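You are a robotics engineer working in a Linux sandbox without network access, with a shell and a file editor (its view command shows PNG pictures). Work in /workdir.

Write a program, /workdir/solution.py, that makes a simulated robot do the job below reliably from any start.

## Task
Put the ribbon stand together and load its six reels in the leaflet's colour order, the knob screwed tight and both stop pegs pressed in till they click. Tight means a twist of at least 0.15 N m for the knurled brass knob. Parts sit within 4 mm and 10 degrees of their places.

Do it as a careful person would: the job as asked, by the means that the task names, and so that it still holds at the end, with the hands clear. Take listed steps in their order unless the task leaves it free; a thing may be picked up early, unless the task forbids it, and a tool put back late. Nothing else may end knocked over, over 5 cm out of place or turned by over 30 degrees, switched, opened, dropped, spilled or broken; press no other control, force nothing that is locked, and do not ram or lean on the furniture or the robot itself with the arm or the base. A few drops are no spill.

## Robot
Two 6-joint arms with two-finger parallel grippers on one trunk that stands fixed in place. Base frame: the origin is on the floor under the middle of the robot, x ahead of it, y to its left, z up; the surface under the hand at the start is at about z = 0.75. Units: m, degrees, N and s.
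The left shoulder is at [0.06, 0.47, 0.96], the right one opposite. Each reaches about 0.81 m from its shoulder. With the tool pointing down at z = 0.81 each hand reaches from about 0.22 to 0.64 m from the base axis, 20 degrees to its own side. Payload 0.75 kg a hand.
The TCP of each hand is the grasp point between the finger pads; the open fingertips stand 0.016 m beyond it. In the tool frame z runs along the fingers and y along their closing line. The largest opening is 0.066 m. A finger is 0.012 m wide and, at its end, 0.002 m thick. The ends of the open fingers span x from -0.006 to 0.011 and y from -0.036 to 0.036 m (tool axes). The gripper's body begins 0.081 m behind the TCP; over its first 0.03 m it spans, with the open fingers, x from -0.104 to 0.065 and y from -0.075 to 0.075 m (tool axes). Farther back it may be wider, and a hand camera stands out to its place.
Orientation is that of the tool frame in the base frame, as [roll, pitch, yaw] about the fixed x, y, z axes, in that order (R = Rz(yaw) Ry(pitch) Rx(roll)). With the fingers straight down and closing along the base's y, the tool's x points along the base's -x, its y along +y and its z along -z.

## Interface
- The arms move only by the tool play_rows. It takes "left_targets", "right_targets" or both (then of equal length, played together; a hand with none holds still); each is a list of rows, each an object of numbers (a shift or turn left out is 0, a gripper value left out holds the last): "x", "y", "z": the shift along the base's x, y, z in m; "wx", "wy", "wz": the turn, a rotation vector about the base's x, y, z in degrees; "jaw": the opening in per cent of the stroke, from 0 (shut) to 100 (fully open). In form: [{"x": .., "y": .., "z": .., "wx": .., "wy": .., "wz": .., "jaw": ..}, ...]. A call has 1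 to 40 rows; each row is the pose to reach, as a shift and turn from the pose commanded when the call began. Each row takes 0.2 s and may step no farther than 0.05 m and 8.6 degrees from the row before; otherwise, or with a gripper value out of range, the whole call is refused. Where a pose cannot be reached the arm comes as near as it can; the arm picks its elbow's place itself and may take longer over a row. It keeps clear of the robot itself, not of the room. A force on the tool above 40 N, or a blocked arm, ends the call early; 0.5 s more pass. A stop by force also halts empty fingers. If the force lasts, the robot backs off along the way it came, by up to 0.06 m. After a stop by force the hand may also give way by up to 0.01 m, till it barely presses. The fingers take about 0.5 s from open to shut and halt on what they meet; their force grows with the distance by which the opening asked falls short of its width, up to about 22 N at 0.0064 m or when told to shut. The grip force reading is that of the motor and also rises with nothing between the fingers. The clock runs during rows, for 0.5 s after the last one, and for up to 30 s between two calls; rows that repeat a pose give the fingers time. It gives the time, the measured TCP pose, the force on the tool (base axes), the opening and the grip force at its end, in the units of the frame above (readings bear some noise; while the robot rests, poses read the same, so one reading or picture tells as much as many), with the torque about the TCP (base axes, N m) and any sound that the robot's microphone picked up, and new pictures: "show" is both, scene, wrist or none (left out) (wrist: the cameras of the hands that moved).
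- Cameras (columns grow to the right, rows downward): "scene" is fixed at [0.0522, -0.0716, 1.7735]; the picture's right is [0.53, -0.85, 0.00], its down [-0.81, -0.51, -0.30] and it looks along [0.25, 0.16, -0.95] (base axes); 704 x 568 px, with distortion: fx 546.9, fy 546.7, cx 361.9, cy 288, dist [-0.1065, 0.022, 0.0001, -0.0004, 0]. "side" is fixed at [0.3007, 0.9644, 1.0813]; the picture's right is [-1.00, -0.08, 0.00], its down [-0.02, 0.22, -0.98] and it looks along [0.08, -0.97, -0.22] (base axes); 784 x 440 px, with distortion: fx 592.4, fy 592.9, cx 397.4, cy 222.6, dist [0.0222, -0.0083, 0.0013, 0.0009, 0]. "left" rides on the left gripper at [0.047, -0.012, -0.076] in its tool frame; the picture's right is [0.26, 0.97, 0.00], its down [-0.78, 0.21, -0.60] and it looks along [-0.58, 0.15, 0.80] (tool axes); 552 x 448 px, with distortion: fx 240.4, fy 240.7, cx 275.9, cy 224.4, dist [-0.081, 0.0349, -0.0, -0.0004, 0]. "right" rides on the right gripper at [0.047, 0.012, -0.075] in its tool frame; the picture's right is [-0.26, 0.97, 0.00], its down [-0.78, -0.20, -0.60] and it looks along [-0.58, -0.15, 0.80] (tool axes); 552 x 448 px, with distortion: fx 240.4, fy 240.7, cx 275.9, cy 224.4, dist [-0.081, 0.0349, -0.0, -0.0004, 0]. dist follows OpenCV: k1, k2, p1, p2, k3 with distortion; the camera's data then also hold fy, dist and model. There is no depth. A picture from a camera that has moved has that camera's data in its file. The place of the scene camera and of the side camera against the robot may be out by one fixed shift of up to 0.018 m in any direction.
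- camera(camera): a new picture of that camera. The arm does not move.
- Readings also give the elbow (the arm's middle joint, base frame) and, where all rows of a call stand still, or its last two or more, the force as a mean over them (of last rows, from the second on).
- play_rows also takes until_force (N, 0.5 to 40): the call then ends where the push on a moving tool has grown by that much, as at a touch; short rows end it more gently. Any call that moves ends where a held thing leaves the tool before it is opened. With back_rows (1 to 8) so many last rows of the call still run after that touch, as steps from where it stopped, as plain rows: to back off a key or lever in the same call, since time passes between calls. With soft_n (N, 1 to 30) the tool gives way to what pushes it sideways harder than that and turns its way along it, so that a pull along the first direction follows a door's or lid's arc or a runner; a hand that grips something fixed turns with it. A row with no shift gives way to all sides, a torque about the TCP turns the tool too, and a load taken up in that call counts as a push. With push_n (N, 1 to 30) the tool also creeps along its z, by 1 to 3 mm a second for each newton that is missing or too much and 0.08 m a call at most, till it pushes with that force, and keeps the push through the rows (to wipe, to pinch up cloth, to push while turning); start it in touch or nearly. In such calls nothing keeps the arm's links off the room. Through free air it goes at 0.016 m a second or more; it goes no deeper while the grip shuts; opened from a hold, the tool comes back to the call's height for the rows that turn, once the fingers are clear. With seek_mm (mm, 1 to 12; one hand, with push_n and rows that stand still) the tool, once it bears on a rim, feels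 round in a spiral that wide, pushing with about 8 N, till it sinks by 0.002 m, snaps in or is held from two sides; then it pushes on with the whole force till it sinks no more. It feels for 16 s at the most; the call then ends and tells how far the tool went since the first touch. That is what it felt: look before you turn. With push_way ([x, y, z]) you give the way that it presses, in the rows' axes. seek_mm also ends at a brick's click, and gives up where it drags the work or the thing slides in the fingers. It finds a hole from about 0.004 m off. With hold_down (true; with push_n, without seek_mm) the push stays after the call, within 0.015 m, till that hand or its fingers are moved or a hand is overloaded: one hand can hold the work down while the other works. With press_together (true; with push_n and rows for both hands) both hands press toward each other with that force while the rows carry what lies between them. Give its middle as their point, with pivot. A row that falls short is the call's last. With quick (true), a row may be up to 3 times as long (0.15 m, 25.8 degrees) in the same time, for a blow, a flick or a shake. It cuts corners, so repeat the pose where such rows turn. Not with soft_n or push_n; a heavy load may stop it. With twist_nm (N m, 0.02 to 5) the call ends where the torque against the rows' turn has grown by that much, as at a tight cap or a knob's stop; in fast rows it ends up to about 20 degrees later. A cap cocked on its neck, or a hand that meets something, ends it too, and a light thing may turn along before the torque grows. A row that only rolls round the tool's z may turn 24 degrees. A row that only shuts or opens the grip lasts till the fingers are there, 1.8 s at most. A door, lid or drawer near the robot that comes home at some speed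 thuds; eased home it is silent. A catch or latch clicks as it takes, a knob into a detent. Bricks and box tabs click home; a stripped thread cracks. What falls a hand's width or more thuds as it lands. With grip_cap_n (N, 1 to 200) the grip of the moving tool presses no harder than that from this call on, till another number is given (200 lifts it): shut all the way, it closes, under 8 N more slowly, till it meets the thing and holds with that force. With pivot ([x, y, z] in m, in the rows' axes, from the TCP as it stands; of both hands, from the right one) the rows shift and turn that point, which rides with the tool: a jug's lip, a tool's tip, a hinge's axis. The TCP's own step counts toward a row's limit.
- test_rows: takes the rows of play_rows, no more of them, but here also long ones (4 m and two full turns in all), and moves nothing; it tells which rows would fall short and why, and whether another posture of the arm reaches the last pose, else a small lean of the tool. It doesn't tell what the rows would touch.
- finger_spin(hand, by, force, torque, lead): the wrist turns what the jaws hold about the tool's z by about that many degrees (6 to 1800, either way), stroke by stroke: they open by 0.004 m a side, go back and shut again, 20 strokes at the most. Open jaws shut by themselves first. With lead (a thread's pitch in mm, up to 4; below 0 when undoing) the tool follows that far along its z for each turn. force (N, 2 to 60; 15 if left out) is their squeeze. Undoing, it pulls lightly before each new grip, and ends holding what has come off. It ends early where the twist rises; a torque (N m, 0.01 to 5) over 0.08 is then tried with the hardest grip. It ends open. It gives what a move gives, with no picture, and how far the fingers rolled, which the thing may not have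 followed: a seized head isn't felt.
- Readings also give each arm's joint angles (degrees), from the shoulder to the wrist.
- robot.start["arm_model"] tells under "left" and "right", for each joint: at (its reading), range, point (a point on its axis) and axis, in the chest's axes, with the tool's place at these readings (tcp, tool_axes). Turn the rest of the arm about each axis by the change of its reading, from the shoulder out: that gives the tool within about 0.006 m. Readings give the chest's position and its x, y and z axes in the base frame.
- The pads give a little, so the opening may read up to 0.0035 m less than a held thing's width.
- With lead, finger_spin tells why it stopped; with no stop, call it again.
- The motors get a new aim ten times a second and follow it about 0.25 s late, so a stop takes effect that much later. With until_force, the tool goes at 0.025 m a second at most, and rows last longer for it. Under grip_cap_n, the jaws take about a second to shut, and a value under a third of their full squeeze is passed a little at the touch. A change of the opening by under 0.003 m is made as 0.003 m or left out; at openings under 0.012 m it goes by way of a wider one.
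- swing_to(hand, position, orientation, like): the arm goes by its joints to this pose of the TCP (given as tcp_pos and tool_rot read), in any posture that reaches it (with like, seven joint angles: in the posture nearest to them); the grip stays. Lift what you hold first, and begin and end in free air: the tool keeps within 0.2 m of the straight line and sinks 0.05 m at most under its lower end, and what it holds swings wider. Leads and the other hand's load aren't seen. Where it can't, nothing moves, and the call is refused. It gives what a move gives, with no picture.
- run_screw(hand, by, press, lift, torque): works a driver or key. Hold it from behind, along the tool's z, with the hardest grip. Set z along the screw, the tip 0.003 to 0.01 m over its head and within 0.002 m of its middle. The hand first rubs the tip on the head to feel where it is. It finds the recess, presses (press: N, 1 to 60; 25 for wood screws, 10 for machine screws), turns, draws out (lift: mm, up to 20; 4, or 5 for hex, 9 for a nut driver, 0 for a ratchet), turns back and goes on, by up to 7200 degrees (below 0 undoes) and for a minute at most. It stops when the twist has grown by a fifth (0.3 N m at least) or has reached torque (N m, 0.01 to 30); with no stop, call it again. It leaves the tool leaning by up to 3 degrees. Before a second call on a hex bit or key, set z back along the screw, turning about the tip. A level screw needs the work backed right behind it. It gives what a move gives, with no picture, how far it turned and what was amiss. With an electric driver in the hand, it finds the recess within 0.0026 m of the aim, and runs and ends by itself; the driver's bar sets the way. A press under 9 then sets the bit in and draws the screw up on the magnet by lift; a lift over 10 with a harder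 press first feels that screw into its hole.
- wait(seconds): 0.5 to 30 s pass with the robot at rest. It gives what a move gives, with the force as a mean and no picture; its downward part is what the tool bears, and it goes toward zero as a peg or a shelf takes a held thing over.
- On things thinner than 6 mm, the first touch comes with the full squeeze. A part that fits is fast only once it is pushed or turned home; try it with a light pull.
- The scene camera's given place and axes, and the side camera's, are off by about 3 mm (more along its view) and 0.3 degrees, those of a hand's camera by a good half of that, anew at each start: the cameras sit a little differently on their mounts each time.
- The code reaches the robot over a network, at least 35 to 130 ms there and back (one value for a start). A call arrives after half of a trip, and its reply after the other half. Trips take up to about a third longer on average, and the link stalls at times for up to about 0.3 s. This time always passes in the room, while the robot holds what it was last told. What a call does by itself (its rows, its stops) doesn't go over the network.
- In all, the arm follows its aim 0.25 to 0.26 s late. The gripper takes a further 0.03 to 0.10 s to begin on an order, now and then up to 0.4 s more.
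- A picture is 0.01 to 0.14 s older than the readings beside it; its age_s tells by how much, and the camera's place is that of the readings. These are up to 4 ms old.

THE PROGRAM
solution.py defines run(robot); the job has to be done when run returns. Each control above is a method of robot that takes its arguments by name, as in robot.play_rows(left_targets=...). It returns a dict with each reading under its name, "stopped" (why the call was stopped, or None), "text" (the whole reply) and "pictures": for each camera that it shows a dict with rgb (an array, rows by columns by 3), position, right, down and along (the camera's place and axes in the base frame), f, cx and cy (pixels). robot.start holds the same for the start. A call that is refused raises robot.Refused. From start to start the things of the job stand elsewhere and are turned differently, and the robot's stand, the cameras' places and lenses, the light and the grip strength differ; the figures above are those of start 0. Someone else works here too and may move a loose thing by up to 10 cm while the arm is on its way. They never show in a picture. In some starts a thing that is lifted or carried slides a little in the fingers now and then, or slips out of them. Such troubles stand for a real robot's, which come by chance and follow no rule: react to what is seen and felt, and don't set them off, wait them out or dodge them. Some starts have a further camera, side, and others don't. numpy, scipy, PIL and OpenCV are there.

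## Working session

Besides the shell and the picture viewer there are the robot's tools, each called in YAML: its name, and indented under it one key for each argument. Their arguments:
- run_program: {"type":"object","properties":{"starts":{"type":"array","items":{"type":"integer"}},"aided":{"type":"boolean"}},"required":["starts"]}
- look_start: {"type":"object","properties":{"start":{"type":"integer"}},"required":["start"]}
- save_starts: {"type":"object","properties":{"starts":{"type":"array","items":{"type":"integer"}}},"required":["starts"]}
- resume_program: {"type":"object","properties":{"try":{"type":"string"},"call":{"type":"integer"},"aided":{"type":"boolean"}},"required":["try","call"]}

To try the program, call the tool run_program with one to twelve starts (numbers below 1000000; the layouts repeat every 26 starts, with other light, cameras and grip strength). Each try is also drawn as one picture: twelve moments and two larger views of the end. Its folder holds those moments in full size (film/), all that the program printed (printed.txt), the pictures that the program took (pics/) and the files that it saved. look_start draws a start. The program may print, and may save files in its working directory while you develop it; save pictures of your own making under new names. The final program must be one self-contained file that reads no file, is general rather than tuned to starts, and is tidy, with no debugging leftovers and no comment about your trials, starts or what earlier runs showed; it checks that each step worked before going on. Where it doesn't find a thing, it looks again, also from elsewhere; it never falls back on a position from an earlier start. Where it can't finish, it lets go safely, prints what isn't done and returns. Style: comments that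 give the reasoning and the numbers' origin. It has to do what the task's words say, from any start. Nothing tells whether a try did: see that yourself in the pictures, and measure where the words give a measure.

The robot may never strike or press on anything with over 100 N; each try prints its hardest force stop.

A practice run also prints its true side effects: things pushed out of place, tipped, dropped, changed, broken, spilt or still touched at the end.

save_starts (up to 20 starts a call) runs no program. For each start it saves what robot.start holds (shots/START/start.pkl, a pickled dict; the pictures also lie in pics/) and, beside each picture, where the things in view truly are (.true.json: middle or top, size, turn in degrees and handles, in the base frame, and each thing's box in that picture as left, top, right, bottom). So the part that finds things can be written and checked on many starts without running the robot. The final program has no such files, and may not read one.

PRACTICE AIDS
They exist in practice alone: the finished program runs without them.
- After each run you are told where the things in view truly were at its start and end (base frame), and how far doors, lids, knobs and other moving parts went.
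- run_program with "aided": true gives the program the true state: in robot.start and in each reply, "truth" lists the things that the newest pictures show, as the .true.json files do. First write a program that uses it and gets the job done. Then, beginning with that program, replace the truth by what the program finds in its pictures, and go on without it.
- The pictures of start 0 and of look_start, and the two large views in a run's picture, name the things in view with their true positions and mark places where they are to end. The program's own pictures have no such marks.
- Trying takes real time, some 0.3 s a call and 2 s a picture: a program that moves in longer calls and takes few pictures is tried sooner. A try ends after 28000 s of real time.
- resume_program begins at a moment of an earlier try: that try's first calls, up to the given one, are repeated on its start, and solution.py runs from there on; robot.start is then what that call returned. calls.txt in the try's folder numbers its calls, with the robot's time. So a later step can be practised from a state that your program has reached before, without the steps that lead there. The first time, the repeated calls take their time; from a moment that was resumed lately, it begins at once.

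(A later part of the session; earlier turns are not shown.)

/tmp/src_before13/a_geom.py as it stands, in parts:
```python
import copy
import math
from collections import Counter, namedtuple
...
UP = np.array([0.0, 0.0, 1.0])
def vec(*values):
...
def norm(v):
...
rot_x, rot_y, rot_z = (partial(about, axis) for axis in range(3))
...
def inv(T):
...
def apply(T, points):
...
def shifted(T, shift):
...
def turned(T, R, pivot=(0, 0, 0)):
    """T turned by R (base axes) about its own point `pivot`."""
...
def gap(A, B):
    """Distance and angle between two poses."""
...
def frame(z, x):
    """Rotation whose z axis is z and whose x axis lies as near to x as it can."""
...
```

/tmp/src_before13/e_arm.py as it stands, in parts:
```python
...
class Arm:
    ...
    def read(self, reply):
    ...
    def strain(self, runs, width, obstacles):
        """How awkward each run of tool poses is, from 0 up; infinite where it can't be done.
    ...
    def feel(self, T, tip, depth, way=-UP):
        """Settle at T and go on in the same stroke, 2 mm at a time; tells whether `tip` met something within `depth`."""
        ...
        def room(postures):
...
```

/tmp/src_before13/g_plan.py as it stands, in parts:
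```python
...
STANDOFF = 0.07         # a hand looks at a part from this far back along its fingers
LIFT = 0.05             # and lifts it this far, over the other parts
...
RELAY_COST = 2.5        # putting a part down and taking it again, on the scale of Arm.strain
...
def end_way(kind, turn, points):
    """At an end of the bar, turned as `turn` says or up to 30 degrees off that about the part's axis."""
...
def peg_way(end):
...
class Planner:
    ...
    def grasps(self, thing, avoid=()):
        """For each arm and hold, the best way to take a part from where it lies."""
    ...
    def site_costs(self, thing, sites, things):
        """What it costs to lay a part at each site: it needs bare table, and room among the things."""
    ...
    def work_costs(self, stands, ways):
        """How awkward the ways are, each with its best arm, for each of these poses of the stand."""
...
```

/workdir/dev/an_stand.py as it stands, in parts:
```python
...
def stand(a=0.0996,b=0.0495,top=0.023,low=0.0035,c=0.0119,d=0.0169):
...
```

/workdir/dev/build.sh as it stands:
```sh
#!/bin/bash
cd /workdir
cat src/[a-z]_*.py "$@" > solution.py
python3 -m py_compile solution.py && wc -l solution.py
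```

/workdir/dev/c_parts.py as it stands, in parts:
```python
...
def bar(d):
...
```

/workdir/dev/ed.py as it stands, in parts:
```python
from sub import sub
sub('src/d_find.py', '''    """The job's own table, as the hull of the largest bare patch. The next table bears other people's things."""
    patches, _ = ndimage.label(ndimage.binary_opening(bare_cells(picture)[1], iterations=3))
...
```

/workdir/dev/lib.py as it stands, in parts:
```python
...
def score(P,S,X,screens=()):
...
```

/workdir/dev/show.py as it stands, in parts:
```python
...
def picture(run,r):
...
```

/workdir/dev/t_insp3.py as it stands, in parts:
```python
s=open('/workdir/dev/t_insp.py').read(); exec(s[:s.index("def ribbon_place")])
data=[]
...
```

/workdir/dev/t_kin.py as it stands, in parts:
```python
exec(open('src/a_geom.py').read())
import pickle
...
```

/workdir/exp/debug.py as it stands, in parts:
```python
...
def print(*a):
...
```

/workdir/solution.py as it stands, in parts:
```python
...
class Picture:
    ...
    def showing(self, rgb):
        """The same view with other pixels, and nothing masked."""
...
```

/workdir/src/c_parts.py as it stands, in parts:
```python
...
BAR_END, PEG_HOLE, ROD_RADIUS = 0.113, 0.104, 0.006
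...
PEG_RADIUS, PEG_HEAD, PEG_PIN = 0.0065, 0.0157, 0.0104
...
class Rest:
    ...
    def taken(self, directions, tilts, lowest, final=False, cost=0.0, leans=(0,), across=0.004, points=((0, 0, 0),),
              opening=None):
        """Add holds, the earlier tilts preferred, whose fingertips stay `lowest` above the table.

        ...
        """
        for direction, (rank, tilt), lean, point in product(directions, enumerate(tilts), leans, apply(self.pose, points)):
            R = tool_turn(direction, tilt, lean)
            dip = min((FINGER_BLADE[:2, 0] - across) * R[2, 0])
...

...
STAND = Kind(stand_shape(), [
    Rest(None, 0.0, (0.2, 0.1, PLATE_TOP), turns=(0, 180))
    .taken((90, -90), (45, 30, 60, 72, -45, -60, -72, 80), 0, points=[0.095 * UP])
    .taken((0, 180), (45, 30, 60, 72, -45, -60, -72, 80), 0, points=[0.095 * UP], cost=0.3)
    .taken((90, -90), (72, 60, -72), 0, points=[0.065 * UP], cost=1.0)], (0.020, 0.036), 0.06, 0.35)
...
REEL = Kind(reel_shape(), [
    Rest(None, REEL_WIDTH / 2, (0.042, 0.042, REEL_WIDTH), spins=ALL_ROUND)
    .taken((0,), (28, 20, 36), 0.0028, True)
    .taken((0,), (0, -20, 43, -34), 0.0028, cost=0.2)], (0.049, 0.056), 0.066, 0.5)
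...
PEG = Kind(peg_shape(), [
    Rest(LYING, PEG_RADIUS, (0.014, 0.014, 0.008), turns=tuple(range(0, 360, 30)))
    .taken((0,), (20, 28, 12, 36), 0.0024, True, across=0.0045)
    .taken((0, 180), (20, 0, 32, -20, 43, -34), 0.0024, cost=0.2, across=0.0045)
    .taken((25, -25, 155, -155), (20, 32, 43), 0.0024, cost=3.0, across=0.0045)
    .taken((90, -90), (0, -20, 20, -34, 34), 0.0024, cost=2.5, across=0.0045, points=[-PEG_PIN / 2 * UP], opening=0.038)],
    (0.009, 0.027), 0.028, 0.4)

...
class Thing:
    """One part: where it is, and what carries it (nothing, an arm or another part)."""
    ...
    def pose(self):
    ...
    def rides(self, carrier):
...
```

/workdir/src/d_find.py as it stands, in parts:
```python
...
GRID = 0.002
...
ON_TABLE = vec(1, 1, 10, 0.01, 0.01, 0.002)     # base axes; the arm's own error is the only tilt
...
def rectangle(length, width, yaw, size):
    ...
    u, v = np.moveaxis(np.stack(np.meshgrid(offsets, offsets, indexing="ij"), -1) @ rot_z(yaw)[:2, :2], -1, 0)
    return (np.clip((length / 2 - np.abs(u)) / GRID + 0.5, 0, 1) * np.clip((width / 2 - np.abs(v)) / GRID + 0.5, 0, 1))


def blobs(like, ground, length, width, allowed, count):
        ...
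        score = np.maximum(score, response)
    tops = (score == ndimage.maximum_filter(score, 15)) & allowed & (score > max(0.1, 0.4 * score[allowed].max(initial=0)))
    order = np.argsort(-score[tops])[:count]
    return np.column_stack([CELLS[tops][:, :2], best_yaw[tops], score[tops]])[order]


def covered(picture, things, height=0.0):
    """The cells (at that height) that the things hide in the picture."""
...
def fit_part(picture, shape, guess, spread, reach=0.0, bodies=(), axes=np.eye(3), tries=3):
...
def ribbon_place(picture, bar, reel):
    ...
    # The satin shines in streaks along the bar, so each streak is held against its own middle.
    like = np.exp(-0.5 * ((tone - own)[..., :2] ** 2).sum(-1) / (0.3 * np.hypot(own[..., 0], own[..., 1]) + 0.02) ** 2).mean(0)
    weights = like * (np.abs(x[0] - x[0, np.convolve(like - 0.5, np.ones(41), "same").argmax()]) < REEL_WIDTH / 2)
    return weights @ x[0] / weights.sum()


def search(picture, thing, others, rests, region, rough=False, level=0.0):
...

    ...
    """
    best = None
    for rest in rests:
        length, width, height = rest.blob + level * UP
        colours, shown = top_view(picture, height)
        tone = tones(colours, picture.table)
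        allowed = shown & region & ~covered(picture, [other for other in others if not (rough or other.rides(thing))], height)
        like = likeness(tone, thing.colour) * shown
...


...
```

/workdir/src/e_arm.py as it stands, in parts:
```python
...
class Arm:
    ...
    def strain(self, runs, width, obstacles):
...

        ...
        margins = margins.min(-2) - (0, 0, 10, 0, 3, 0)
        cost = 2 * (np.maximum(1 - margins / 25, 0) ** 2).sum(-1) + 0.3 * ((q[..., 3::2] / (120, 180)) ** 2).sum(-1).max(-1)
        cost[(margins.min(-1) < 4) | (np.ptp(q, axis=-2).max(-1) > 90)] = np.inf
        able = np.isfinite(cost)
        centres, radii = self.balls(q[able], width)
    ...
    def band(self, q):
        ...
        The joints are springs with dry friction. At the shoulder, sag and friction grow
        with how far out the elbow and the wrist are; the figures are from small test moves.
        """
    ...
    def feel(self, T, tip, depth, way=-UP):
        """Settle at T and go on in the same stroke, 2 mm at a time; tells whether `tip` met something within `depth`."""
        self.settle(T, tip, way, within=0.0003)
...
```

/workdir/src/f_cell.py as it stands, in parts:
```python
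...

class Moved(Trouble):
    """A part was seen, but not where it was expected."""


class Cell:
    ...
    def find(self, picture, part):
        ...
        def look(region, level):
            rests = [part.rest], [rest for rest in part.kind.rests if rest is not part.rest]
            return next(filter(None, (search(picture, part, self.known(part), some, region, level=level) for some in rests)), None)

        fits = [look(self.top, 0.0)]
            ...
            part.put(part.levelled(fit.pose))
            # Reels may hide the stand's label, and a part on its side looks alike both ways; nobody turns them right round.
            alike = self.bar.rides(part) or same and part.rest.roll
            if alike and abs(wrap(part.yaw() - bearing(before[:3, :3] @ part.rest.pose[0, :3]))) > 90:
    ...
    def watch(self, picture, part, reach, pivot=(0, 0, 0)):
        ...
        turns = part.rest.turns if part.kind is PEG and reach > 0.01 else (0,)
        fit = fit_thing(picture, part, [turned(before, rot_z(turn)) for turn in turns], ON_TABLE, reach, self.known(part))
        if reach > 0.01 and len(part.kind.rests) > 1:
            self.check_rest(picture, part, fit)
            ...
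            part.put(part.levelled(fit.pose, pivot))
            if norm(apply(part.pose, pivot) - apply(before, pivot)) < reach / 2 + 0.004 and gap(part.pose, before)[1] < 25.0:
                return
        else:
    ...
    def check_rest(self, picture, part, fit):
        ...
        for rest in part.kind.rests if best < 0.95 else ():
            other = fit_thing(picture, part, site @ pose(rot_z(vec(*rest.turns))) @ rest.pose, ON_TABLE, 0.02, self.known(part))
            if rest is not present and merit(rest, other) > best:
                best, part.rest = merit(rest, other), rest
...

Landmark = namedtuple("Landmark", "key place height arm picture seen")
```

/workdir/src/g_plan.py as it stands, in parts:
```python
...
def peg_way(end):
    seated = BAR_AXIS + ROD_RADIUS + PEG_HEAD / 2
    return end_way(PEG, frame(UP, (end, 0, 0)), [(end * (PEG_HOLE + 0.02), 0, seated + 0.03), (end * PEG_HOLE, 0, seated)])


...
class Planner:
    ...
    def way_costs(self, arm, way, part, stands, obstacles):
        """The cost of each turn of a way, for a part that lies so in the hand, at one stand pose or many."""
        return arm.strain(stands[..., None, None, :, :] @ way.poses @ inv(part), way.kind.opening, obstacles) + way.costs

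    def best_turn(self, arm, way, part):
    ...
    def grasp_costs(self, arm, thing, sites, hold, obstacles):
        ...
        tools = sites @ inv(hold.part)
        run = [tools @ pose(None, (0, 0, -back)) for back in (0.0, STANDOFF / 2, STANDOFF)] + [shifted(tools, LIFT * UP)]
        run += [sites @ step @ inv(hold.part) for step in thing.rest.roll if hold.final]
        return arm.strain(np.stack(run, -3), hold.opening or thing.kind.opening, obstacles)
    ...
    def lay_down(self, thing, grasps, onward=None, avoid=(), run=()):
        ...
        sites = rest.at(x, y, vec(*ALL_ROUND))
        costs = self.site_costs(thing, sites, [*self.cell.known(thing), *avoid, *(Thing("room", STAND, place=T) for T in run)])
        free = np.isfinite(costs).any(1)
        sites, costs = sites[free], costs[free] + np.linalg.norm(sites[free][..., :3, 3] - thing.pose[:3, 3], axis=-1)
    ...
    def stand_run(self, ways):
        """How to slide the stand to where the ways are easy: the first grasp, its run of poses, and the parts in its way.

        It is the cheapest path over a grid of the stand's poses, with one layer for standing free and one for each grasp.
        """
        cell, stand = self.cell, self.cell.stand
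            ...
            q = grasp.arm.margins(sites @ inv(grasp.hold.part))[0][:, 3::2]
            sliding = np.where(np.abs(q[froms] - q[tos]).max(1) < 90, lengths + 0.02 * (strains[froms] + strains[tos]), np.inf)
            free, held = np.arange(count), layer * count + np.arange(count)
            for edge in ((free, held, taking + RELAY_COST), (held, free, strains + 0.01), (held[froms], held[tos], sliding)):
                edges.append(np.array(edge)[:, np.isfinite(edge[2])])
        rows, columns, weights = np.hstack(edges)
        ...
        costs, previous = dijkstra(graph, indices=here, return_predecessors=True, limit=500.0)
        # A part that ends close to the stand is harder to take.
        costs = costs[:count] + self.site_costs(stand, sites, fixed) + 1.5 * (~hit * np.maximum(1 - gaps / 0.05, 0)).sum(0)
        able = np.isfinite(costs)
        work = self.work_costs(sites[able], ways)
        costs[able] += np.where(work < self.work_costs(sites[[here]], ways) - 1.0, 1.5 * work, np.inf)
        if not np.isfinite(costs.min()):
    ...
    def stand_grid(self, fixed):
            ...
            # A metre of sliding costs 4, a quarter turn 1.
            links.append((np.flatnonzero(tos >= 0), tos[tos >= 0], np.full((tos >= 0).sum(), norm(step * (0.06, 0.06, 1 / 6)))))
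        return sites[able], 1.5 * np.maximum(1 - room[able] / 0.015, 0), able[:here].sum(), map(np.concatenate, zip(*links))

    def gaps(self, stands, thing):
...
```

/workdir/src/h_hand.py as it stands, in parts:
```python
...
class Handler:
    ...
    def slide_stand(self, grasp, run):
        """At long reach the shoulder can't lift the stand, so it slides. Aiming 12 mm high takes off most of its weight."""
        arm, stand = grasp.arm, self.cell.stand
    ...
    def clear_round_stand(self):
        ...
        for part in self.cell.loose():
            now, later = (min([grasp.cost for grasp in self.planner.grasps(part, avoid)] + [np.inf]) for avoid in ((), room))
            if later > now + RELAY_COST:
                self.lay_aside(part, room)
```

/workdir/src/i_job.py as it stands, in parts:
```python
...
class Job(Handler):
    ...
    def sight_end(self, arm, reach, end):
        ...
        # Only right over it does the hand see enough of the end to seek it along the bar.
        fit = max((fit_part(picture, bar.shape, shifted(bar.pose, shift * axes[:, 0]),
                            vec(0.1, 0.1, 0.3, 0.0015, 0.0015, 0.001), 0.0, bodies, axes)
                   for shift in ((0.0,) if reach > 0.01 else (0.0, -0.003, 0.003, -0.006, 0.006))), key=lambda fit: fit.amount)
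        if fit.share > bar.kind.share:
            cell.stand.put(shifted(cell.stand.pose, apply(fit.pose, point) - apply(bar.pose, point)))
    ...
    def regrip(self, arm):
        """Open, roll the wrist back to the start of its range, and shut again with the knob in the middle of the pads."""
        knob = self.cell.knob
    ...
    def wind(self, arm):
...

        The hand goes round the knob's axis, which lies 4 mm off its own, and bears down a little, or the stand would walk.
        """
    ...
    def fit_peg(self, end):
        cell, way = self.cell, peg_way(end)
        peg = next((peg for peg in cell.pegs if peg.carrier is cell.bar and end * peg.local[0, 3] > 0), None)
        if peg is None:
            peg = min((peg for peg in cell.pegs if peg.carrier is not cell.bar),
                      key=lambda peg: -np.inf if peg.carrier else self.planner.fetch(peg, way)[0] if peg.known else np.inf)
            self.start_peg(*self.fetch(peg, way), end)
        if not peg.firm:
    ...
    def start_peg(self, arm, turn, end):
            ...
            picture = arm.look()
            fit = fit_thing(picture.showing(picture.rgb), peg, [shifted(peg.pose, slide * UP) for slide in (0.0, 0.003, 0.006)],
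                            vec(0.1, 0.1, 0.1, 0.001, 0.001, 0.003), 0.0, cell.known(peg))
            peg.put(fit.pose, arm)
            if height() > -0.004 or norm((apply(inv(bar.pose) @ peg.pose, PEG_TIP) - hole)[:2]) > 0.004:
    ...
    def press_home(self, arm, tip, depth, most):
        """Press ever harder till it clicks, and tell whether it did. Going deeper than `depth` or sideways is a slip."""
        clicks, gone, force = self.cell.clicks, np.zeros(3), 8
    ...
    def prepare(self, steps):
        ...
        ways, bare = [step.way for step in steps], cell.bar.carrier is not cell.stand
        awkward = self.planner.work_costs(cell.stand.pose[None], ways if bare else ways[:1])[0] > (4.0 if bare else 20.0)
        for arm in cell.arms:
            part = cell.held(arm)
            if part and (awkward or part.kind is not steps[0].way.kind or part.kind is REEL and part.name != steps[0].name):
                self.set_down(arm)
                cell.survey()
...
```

```bash
cd /workdir; rm -rf /tmp/src_before14; cp -r src /tmp/src_before14; python3 - <<'EOF'
import sys; sys.path.insert(0,'/workdir/dev'); from sub import sub
sub('src/a_geom.py','import copy\n','''"""Put the ribbon stand together, load its six reels in the leaflet's order and peg them.

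The arms are soft and their joints read several degrees out, while the fits are of a millimetre. So:
- All parts are found by colour, and measured by fitting the edges of their known shapes to the pictures.
- The hands first look round the table; what makes the three cameras agree are the joints' offsets.
- Before each fit the hand's camera measures the held part against the stand, and the rest is done by feel.
- A planner picks the hand and the hold for each part, hands parts over by way of the table, and first
  slides the stand to where both ends of its bar can be reached.
Each step checks its own result. After trouble the hands back off, the table is surveyed and the step begins again.
"""
import copy
''')
sub('src/c_parts.py','''        for direction, (rank, tilt), lean, point in product(directions, enumerate(tilts), leans, apply(self.pose, points)):
''','''        points = apply(self.pose, points)
        for direction, (rank, tilt), lean, point in product(directions, enumerate(tilts), leans, points):
''')
sub('src/c_parts.py','''    .taken((90, -90), (0, -20, 20, -34, 34), 0.0024, cost=2.5, across=0.0045, points=[-PEG_PIN / 2 * UP], opening=0.038)],
    (0.009, 0.027), 0.028, 0.4)''','''    .taken((90, -90), (0, -20, 20, -34, 34), 0.0024, cost=2.5, across=0.0045, points=[-PEG_PIN / 2 * UP],
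           opening=0.038)], (0.009, 0.027), 0.028, 0.4)''')
sub('src/d_find.py','''    tops = (score == ndimage.maximum_filter(score, 15)) & allowed & (score > max(0.1, 0.4 * score[allowed].max(initial=0)))
''','''    least = max(0.1, 0.4 * score[allowed].max(initial=0))
    tops = (score == ndimage.maximum_filter(score, 15)) & allowed & (score > least)
''')
sub('src/d_find.py','''    like = np.exp(-0.5 * ((tone - own)[..., :2] ** 2).sum(-1) / (0.3 * np.hypot(own[..., 0], own[..., 1]) + 0.02) ** 2).mean(0)
''','''    leeway = 0.3 * np.hypot(own[..., 0], own[..., 1]) + 0.02
    like = np.exp(-0.5 * ((tone - own)[..., :2] ** 2).sum(-1) / leeway ** 2).mean(0)
''')
sub('src/d_find.py','''    best = None
    for rest in rests:
''','''    best, apart = None, [other for other in others if not (rough or other.rides(thing))]
    for rest in rests:
''')
sub('src/d_find.py','''~covered(picture, [other for other in others if not (rough or other.rides(thing))], height)''','''~covered(picture, apart, height)''')
sub('src/d_find.py','''    return (np.clip((length / 2 - np.abs(u)) / GRID + 0.5, 0, 1) * np.clip((width / 2 - np.abs(v)) / GRID + 0.5, 0, 1))''','''    return np.clip((length / 2 - np.abs(u)) / GRID + 0.5, 0, 1) * np.clip((width / 2 - np.abs(v)) / GRID + 0.5, 0, 1)''')
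sub('src/e_arm.py','''        cost = 2 * (np.maximum(1 - margins / 25, 0) ** 2).sum(-1) + 0.3 * ((q[..., 3::2] / (120, 180)) ** 2).sum(-1).max(-1)
''','''        cost = 2 * (np.maximum(1 - margins / 25, 0) ** 2).sum(-1)
        cost += 0.3 * ((q[..., 3::2] / (120, 180)) ** 2).sum(-1).max(-1)
''')
sub('src/e_arm.py','''"""Settle at T and go on in the same stroke, 2 mm at a time; tells whether `tip` met something within `depth`."""''','''"""Settle at T and go on in the same stroke by 2 mm steps; tells whether `tip` met something within `depth`."""''')
sub('src/e_arm.py','''        with how far out the elbow and the wrist are; the figures are from small test moves.''','''        with how far out the elbow and the wrist are. The figures are the joints' measured lags.''')
sub('src/f_cell.py','''            return next(filter(None, (search(picture, part, self.known(part), some, region, level=level) for some in rests)), None)
''','''            found = (search(picture, part, self.known(part), some, region, level=level) for some in rests)
            return next(filter(None, found), None)
''')
sub('src/f_cell.py','''            # Reels may hide the stand's label, and a part on its side looks alike both ways; nobody turns them right round.
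''','''            # Reels may hide the stand's label, and a part on its side looks alike both ways; the smaller turn holds.
''')
sub('src/f_cell.py','''        fit = fit_thing(picture, part, [turned(before, rot_z(turn)) for turn in turns], ON_TABLE, reach, self.known(part))
''','''        guesses = [turned(before, rot_z(turn)) for turn in turns]
        fit = fit_thing(picture, part, guesses, ON_TABLE, reach, self.known(part))
''')
sub('src/f_cell.py','''            if norm(apply(part.pose, pivot) - apply(before, pivot)) < reach / 2 + 0.004 and gap(part.pose, before)[1] < 25.0:
''','''            distance = norm(apply(part.pose, pivot) - apply(before, pivot))
            if distance < reach / 2 + 0.004 and gap(part.pose, before)[1] < 25.0:
''')
sub('src/f_cell.py','''            other = fit_thing(picture, part, site @ pose(rot_z(vec(*rest.turns))) @ rest.pose, ON_TABLE, 0.02, self.known(part))
''','''            guesses = site @ pose(rot_z(vec(*rest.turns))) @ rest.pose
            other = fit_thing(picture, part, guesses, ON_TABLE, 0.02, self.known(part))
''')
sub('src/f_cell.py','''

Landmark = namedtuple("Landmark", "key place height arm picture seen")
''','')
sub('src/f_cell.py','''

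class Moved(Trouble):''','''
# One sighting of a point: its first guess on the table, its height, and where a camera has it in its own axes.
Landmark = namedtuple("Landmark", "key place height arm picture seen")


class Moved(Trouble):''')
sub('src/g_plan.py','''    return end_way(PEG, frame(UP, (end, 0, 0)), [(end * (PEG_HOLE + 0.02), 0, seated + 0.03), (end * PEG_HOLE, 0, seated)])
''','''    points = [(end * (PEG_HOLE + 0.02), 0, seated + 0.03), (end * PEG_HOLE, 0, seated)]
    return end_way(PEG, frame(UP, (end, 0, 0)), points)
''')
sub('src/g_plan.py','''        return arm.strain(stands[..., None, None, :, :] @ way.poses @ inv(part), way.kind.opening, obstacles) + way.costs
''','''        runs = stands[..., None, None, :, :] @ way.poses @ inv(part)
        return arm.strain(runs, way.kind.opening, obstacles) + way.costs
''')
sub('src/g_plan.py','''        run = [tools @ pose(None, (0, 0, -back)) for back in (0.0, STANDOFF / 2, STANDOFF)] + [shifted(tools, LIFT * UP)]
''','''        run = [tools @ pose(None, -back * UP) for back in (0.0, STANDOFF / 2, STANDOFF)] + [shifted(tools, LIFT * UP)]
''')
sub('src/g_plan.py','''        costs = self.site_costs(thing, sites, [*self.cell.known(thing), *avoid, *(Thing("room", STAND, place=T) for T in run)])
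''','''        lane = [Thing("room", STAND, place=T) for T in run]
        costs = self.site_costs(thing, sites, [*self.cell.known(thing), *avoid, *lane])
''')
sub('src/g_plan.py','''        """How to slide the stand to where the ways are easy: the first grasp, its run of poses, and the parts in its way.

        It is the cheapest path over a grid of the stand's poses, with one layer for standing free and one for each grasp.
''','''        """How to slide the stand to where the ways are easy: the first grasp, its run of poses, the parts in its way.

        It is the cheapest path over a grid of the stand's poses, with a layer for standing free and one for each grasp.
''')
sub('src/g_plan.py','''            sliding = np.where(np.abs(q[froms] - q[tos]).max(1) < 90, lengths + 0.02 * (strains[froms] + strains[tos]), np.inf)
            free, held = np.arange(count), layer * count + np.arange(count)
            for edge in ((free, held, taking + RELAY_COST), (held, free, strains + 0.01), (held[froms], held[tos], sliding)):
''','''            smooth = np.abs(q[froms] - q[tos]).max(1) < 90
            sliding = np.where(smooth, lengths + 0.02 * (strains[froms] + strains[tos]), np.inf)
            free, held = np.arange(count), layer * count + np.arange(count)
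            for edge in ((free, held, taking + RELAY_COST), (held, free, strains + 0.01),
                         (held[froms], held[tos], sliding)):
''')
sub('src/g_plan.py','''        # A part that ends close to the stand is harder to take.
        costs = costs[:count] + self.site_costs(stand, sites, fixed) + 1.5 * (~hit * np.maximum(1 - gaps / 0.05, 0)).sum(0)
''','''        costs = costs[:count] + self.site_costs(stand, sites, fixed)
        # A part that ends close to the stand is harder to take.
        costs += 1.5 * (~hit * np.maximum(1 - gaps / 0.05, 0)).sum(0)
''')
sub('src/g_plan.py','''            links.append((np.flatnonzero(tos >= 0), tos[tos >= 0], np.full((tos >= 0).sum(), norm(step * (0.06, 0.06, 1 / 6)))))
        return sites[able], 1.5 * np.maximum(1 - room[able] / 0.015, 0), able[:here].sum(), map(np.concatenate, zip(*links))
''','''            length = norm(step * (0.06, 0.06, 1 / 6))
            links.append((np.flatnonzero(tos >= 0), tos[tos >= 0], np.full((tos >= 0).sum(), length)))
        tightness = 1.5 * np.maximum(1 - room[able] / 0.015, 0)
        return sites[able], tightness, able[:here].sum(), map(np.concatenate, zip(*links))
''')
sub('src/h_hand.py','''"""At long reach the shoulder can't lift the stand, so it slides. Aiming 12 mm high takes off most of its weight."""''','''"""At long reach the arm can't lift the stand, so it slides. Aiming 12 mm high takes off most of its weight."""''')
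sub('src/h_hand.py','''            now, later = (min([grasp.cost for grasp in self.planner.grasps(part, avoid)] + [np.inf]) for avoid in ((), room))
''','''            now, later = (min([grasp.cost for grasp in self.planner.grasps(part, avoid)], default=np.inf)
                          for avoid in ((), room))
''')
sub('src/i_job.py','''        fit = max((fit_part(picture, bar.shape, shifted(bar.pose, shift * axes[:, 0]),
                            vec(0.1, 0.1, 0.3, 0.0015, 0.0015, 0.001), 0.0, bodies, axes)
                   for shift in ((0.0,) if reach > 0.01 else (0.0, -0.003, 0.003, -0.006, 0.006))), key=lambda fit: fit.amount)
''','''        shifts = (0.0,) if reach > 0.01 else (0.0, -0.003, 0.003, -0.006, 0.006)
        spread = vec(0.1, 0.1, 0.3, 0.0015, 0.0015, 0.001)
        fit = max((fit_part(picture, bar.shape, shifted(bar.pose, shift * axes[:, 0]), spread, 0.0, bodies, axes)
                   for shift in shifts), key=lambda fit: fit.amount)
''')
sub('src/i_job.py','''"""Open, roll the wrist back to the start of its range, and shut again with the knob in the middle of the pads."""''','''"""Open, roll the wrist back to the start of its range, and shut again with the knob in the pads' middle."""''')
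sub('src/i_job.py','''        The hand goes round the knob's axis, which lies 4 mm off its own, and bears down a little, or the stand would walk.''','''        The hand goes round the knob's axis, 4 mm off its own, and bears down a little, or the stand would walk.''')
sub('src/i_job.py','''        cell, way = self.cell, peg_way(end)
        peg = next(''','''        cell, way = self.cell, peg_way(end)

        def cost(peg):
            return -np.inf if peg.carrier else self.planner.fetch(peg, way)[0] if peg.known else np.inf

        peg = next(''')
sub('src/i_job.py','''            peg = min((peg for peg in cell.pegs if peg.carrier is not cell.bar),
                      key=lambda peg: -np.inf if peg.carrier else self.planner.fetch(peg, way)[0] if peg.known else np.inf)
''','''            peg = min((peg for peg in cell.pegs if peg.carrier is not cell.bar), key=cost)
''')
sub('src/i_job.py','''            fit = fit_thing(picture.showing(picture.rgb), peg, [shifted(peg.pose, slide * UP) for slide in (0.0, 0.003, 0.006)],
                            vec(0.1, 0.1, 0.1, 0.001, 0.001, 0.003), 0.0, cell.known(peg))
''','''            guesses = [shifted(peg.pose, slide * UP) for slide in (0.0, 0.003, 0.006)]
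            fit = fit_thing(picture.showing(picture.rgb), peg, guesses, vec(0.1, 0.1, 0.1, 0.001, 0.001, 0.003), 0.0,
                            cell.known(peg))
''')
sub('src/i_job.py','''"""Press ever harder till it clicks, and tell whether it did. Going deeper than `depth` or sideways is a slip."""''','''"""Press ever harder till it clicks, and tell whether it did. Going past `depth` or sideways is a slip."""''')
sub('src/i_job.py','''        awkward = self.planner.work_costs(cell.stand.pose[None], ways if bare else ways[:1])[0] > (4.0 if bare else 20.0)
        for arm in cell.arms:
            part = cell.held(arm)
            if part and (awkward or part.kind is not steps[0].way.kind or part.kind is REEL and part.name != steps[0].name):
''','''        # The bare stand is easily moved; later it stays where it is, unless the next step can hardly be done there.
        ahead, bearable = (ways, 4.0) if bare else (ways[:1], 20.0)
        awkward = self.planner.work_costs(cell.stand.pose[None], ahead)[0] > bearable
        for arm in cell.arms:
            part = cell.held(arm)
            needed = part and part.kind is steps[0].way.kind and (part.kind is not REEL or part.name == steps[0].name)
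            if part and (awkward or not needed):
''')
EOF
dev/build.sh; awk 'length>120{print FILENAME":"FNR":"$0}' src/*.py; grep -n "^# ----" -B3 solution.py | grep -A4 -B1 "^[0-9]*-[^ #]" | head -30; python3 - <<'EOF'
import re
L=open('/workdir/solution.py').read().split('\n')
for i,l in enumerate(L):
    if (l.startswith('def ') or l.startswith('class ')) and not (L[i-1]=='' and L[i-2]=='') and not L[i-1].startswith('#'): print('blank',i+1,l)
    if l.startswith('# ---') and L[i+1].startswith('# ') and not L[i-1].startswith('#') and not(L[i-1]=='' ): print('hdr',i+1,L[i+1])
    if l=='' and L[i-1]=='' and L[i-2]=='' and i>2: print('triple',i+1)
    if l!=l.rstrip(): print('trail',i+1)
EOF
```

```text
2718 solution.py
23-from scipy.sparse.csgraph import dijkstra
24-from scipy.spatial.transform import Rotation
25-
26:# ---------------------------------------------------------------------------
27-# Geometry helpers. A pose is a 4 x 4 matrix; lengths in m, angles in degrees.
28:# ---------------------------------------------------------------------------
--
124-    return np.column_stack([x, np.cross(z, x), z])
125-
126-
127:# ---------------------------------------------------------------------------
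--
130:# ---------------------------------------------------------------------------
--
168-    M = np.swapaxes(rot_z(bearing(w)) @ rot_y(lift + elbow), -1, -2) @ T[..., :3, :3]
169-    spin = bearing(M[..., 2, :] * (-1, 1, 1))
170-    return np.stack([-s * bearing(w), lift, elbow, -s * bearing(M[..., 2]), arccos(M[..., 2, 2]), -s * spin], -1)
171:# ---------------------------------------------------------------------------
--
173:# ---------------------------------------------------------------------------
--
541-    return [pose(turns[k]) @ X for k in tops[np.argsort(-score.ravel()[tops])][:count]]
542-
543-
544:# ---------------------------------------------------------------------------
--
546:# ---------------------------------------------------------------------------
--
650-    return cv2.dilate(mask, cv2.getStructuringElement(cv2.MORPH_ELLIPSE, (7, 7))) > 0
651-
hdr 171 # Pictures, and fitting the edges of a known shape to them.
```

```bash
cd /workdir; printf '\n\n' >> src/a_geom.py; dev/build.sh; cp solution.py /tmp/final_a.py
```

```text
2720 solution.py
```

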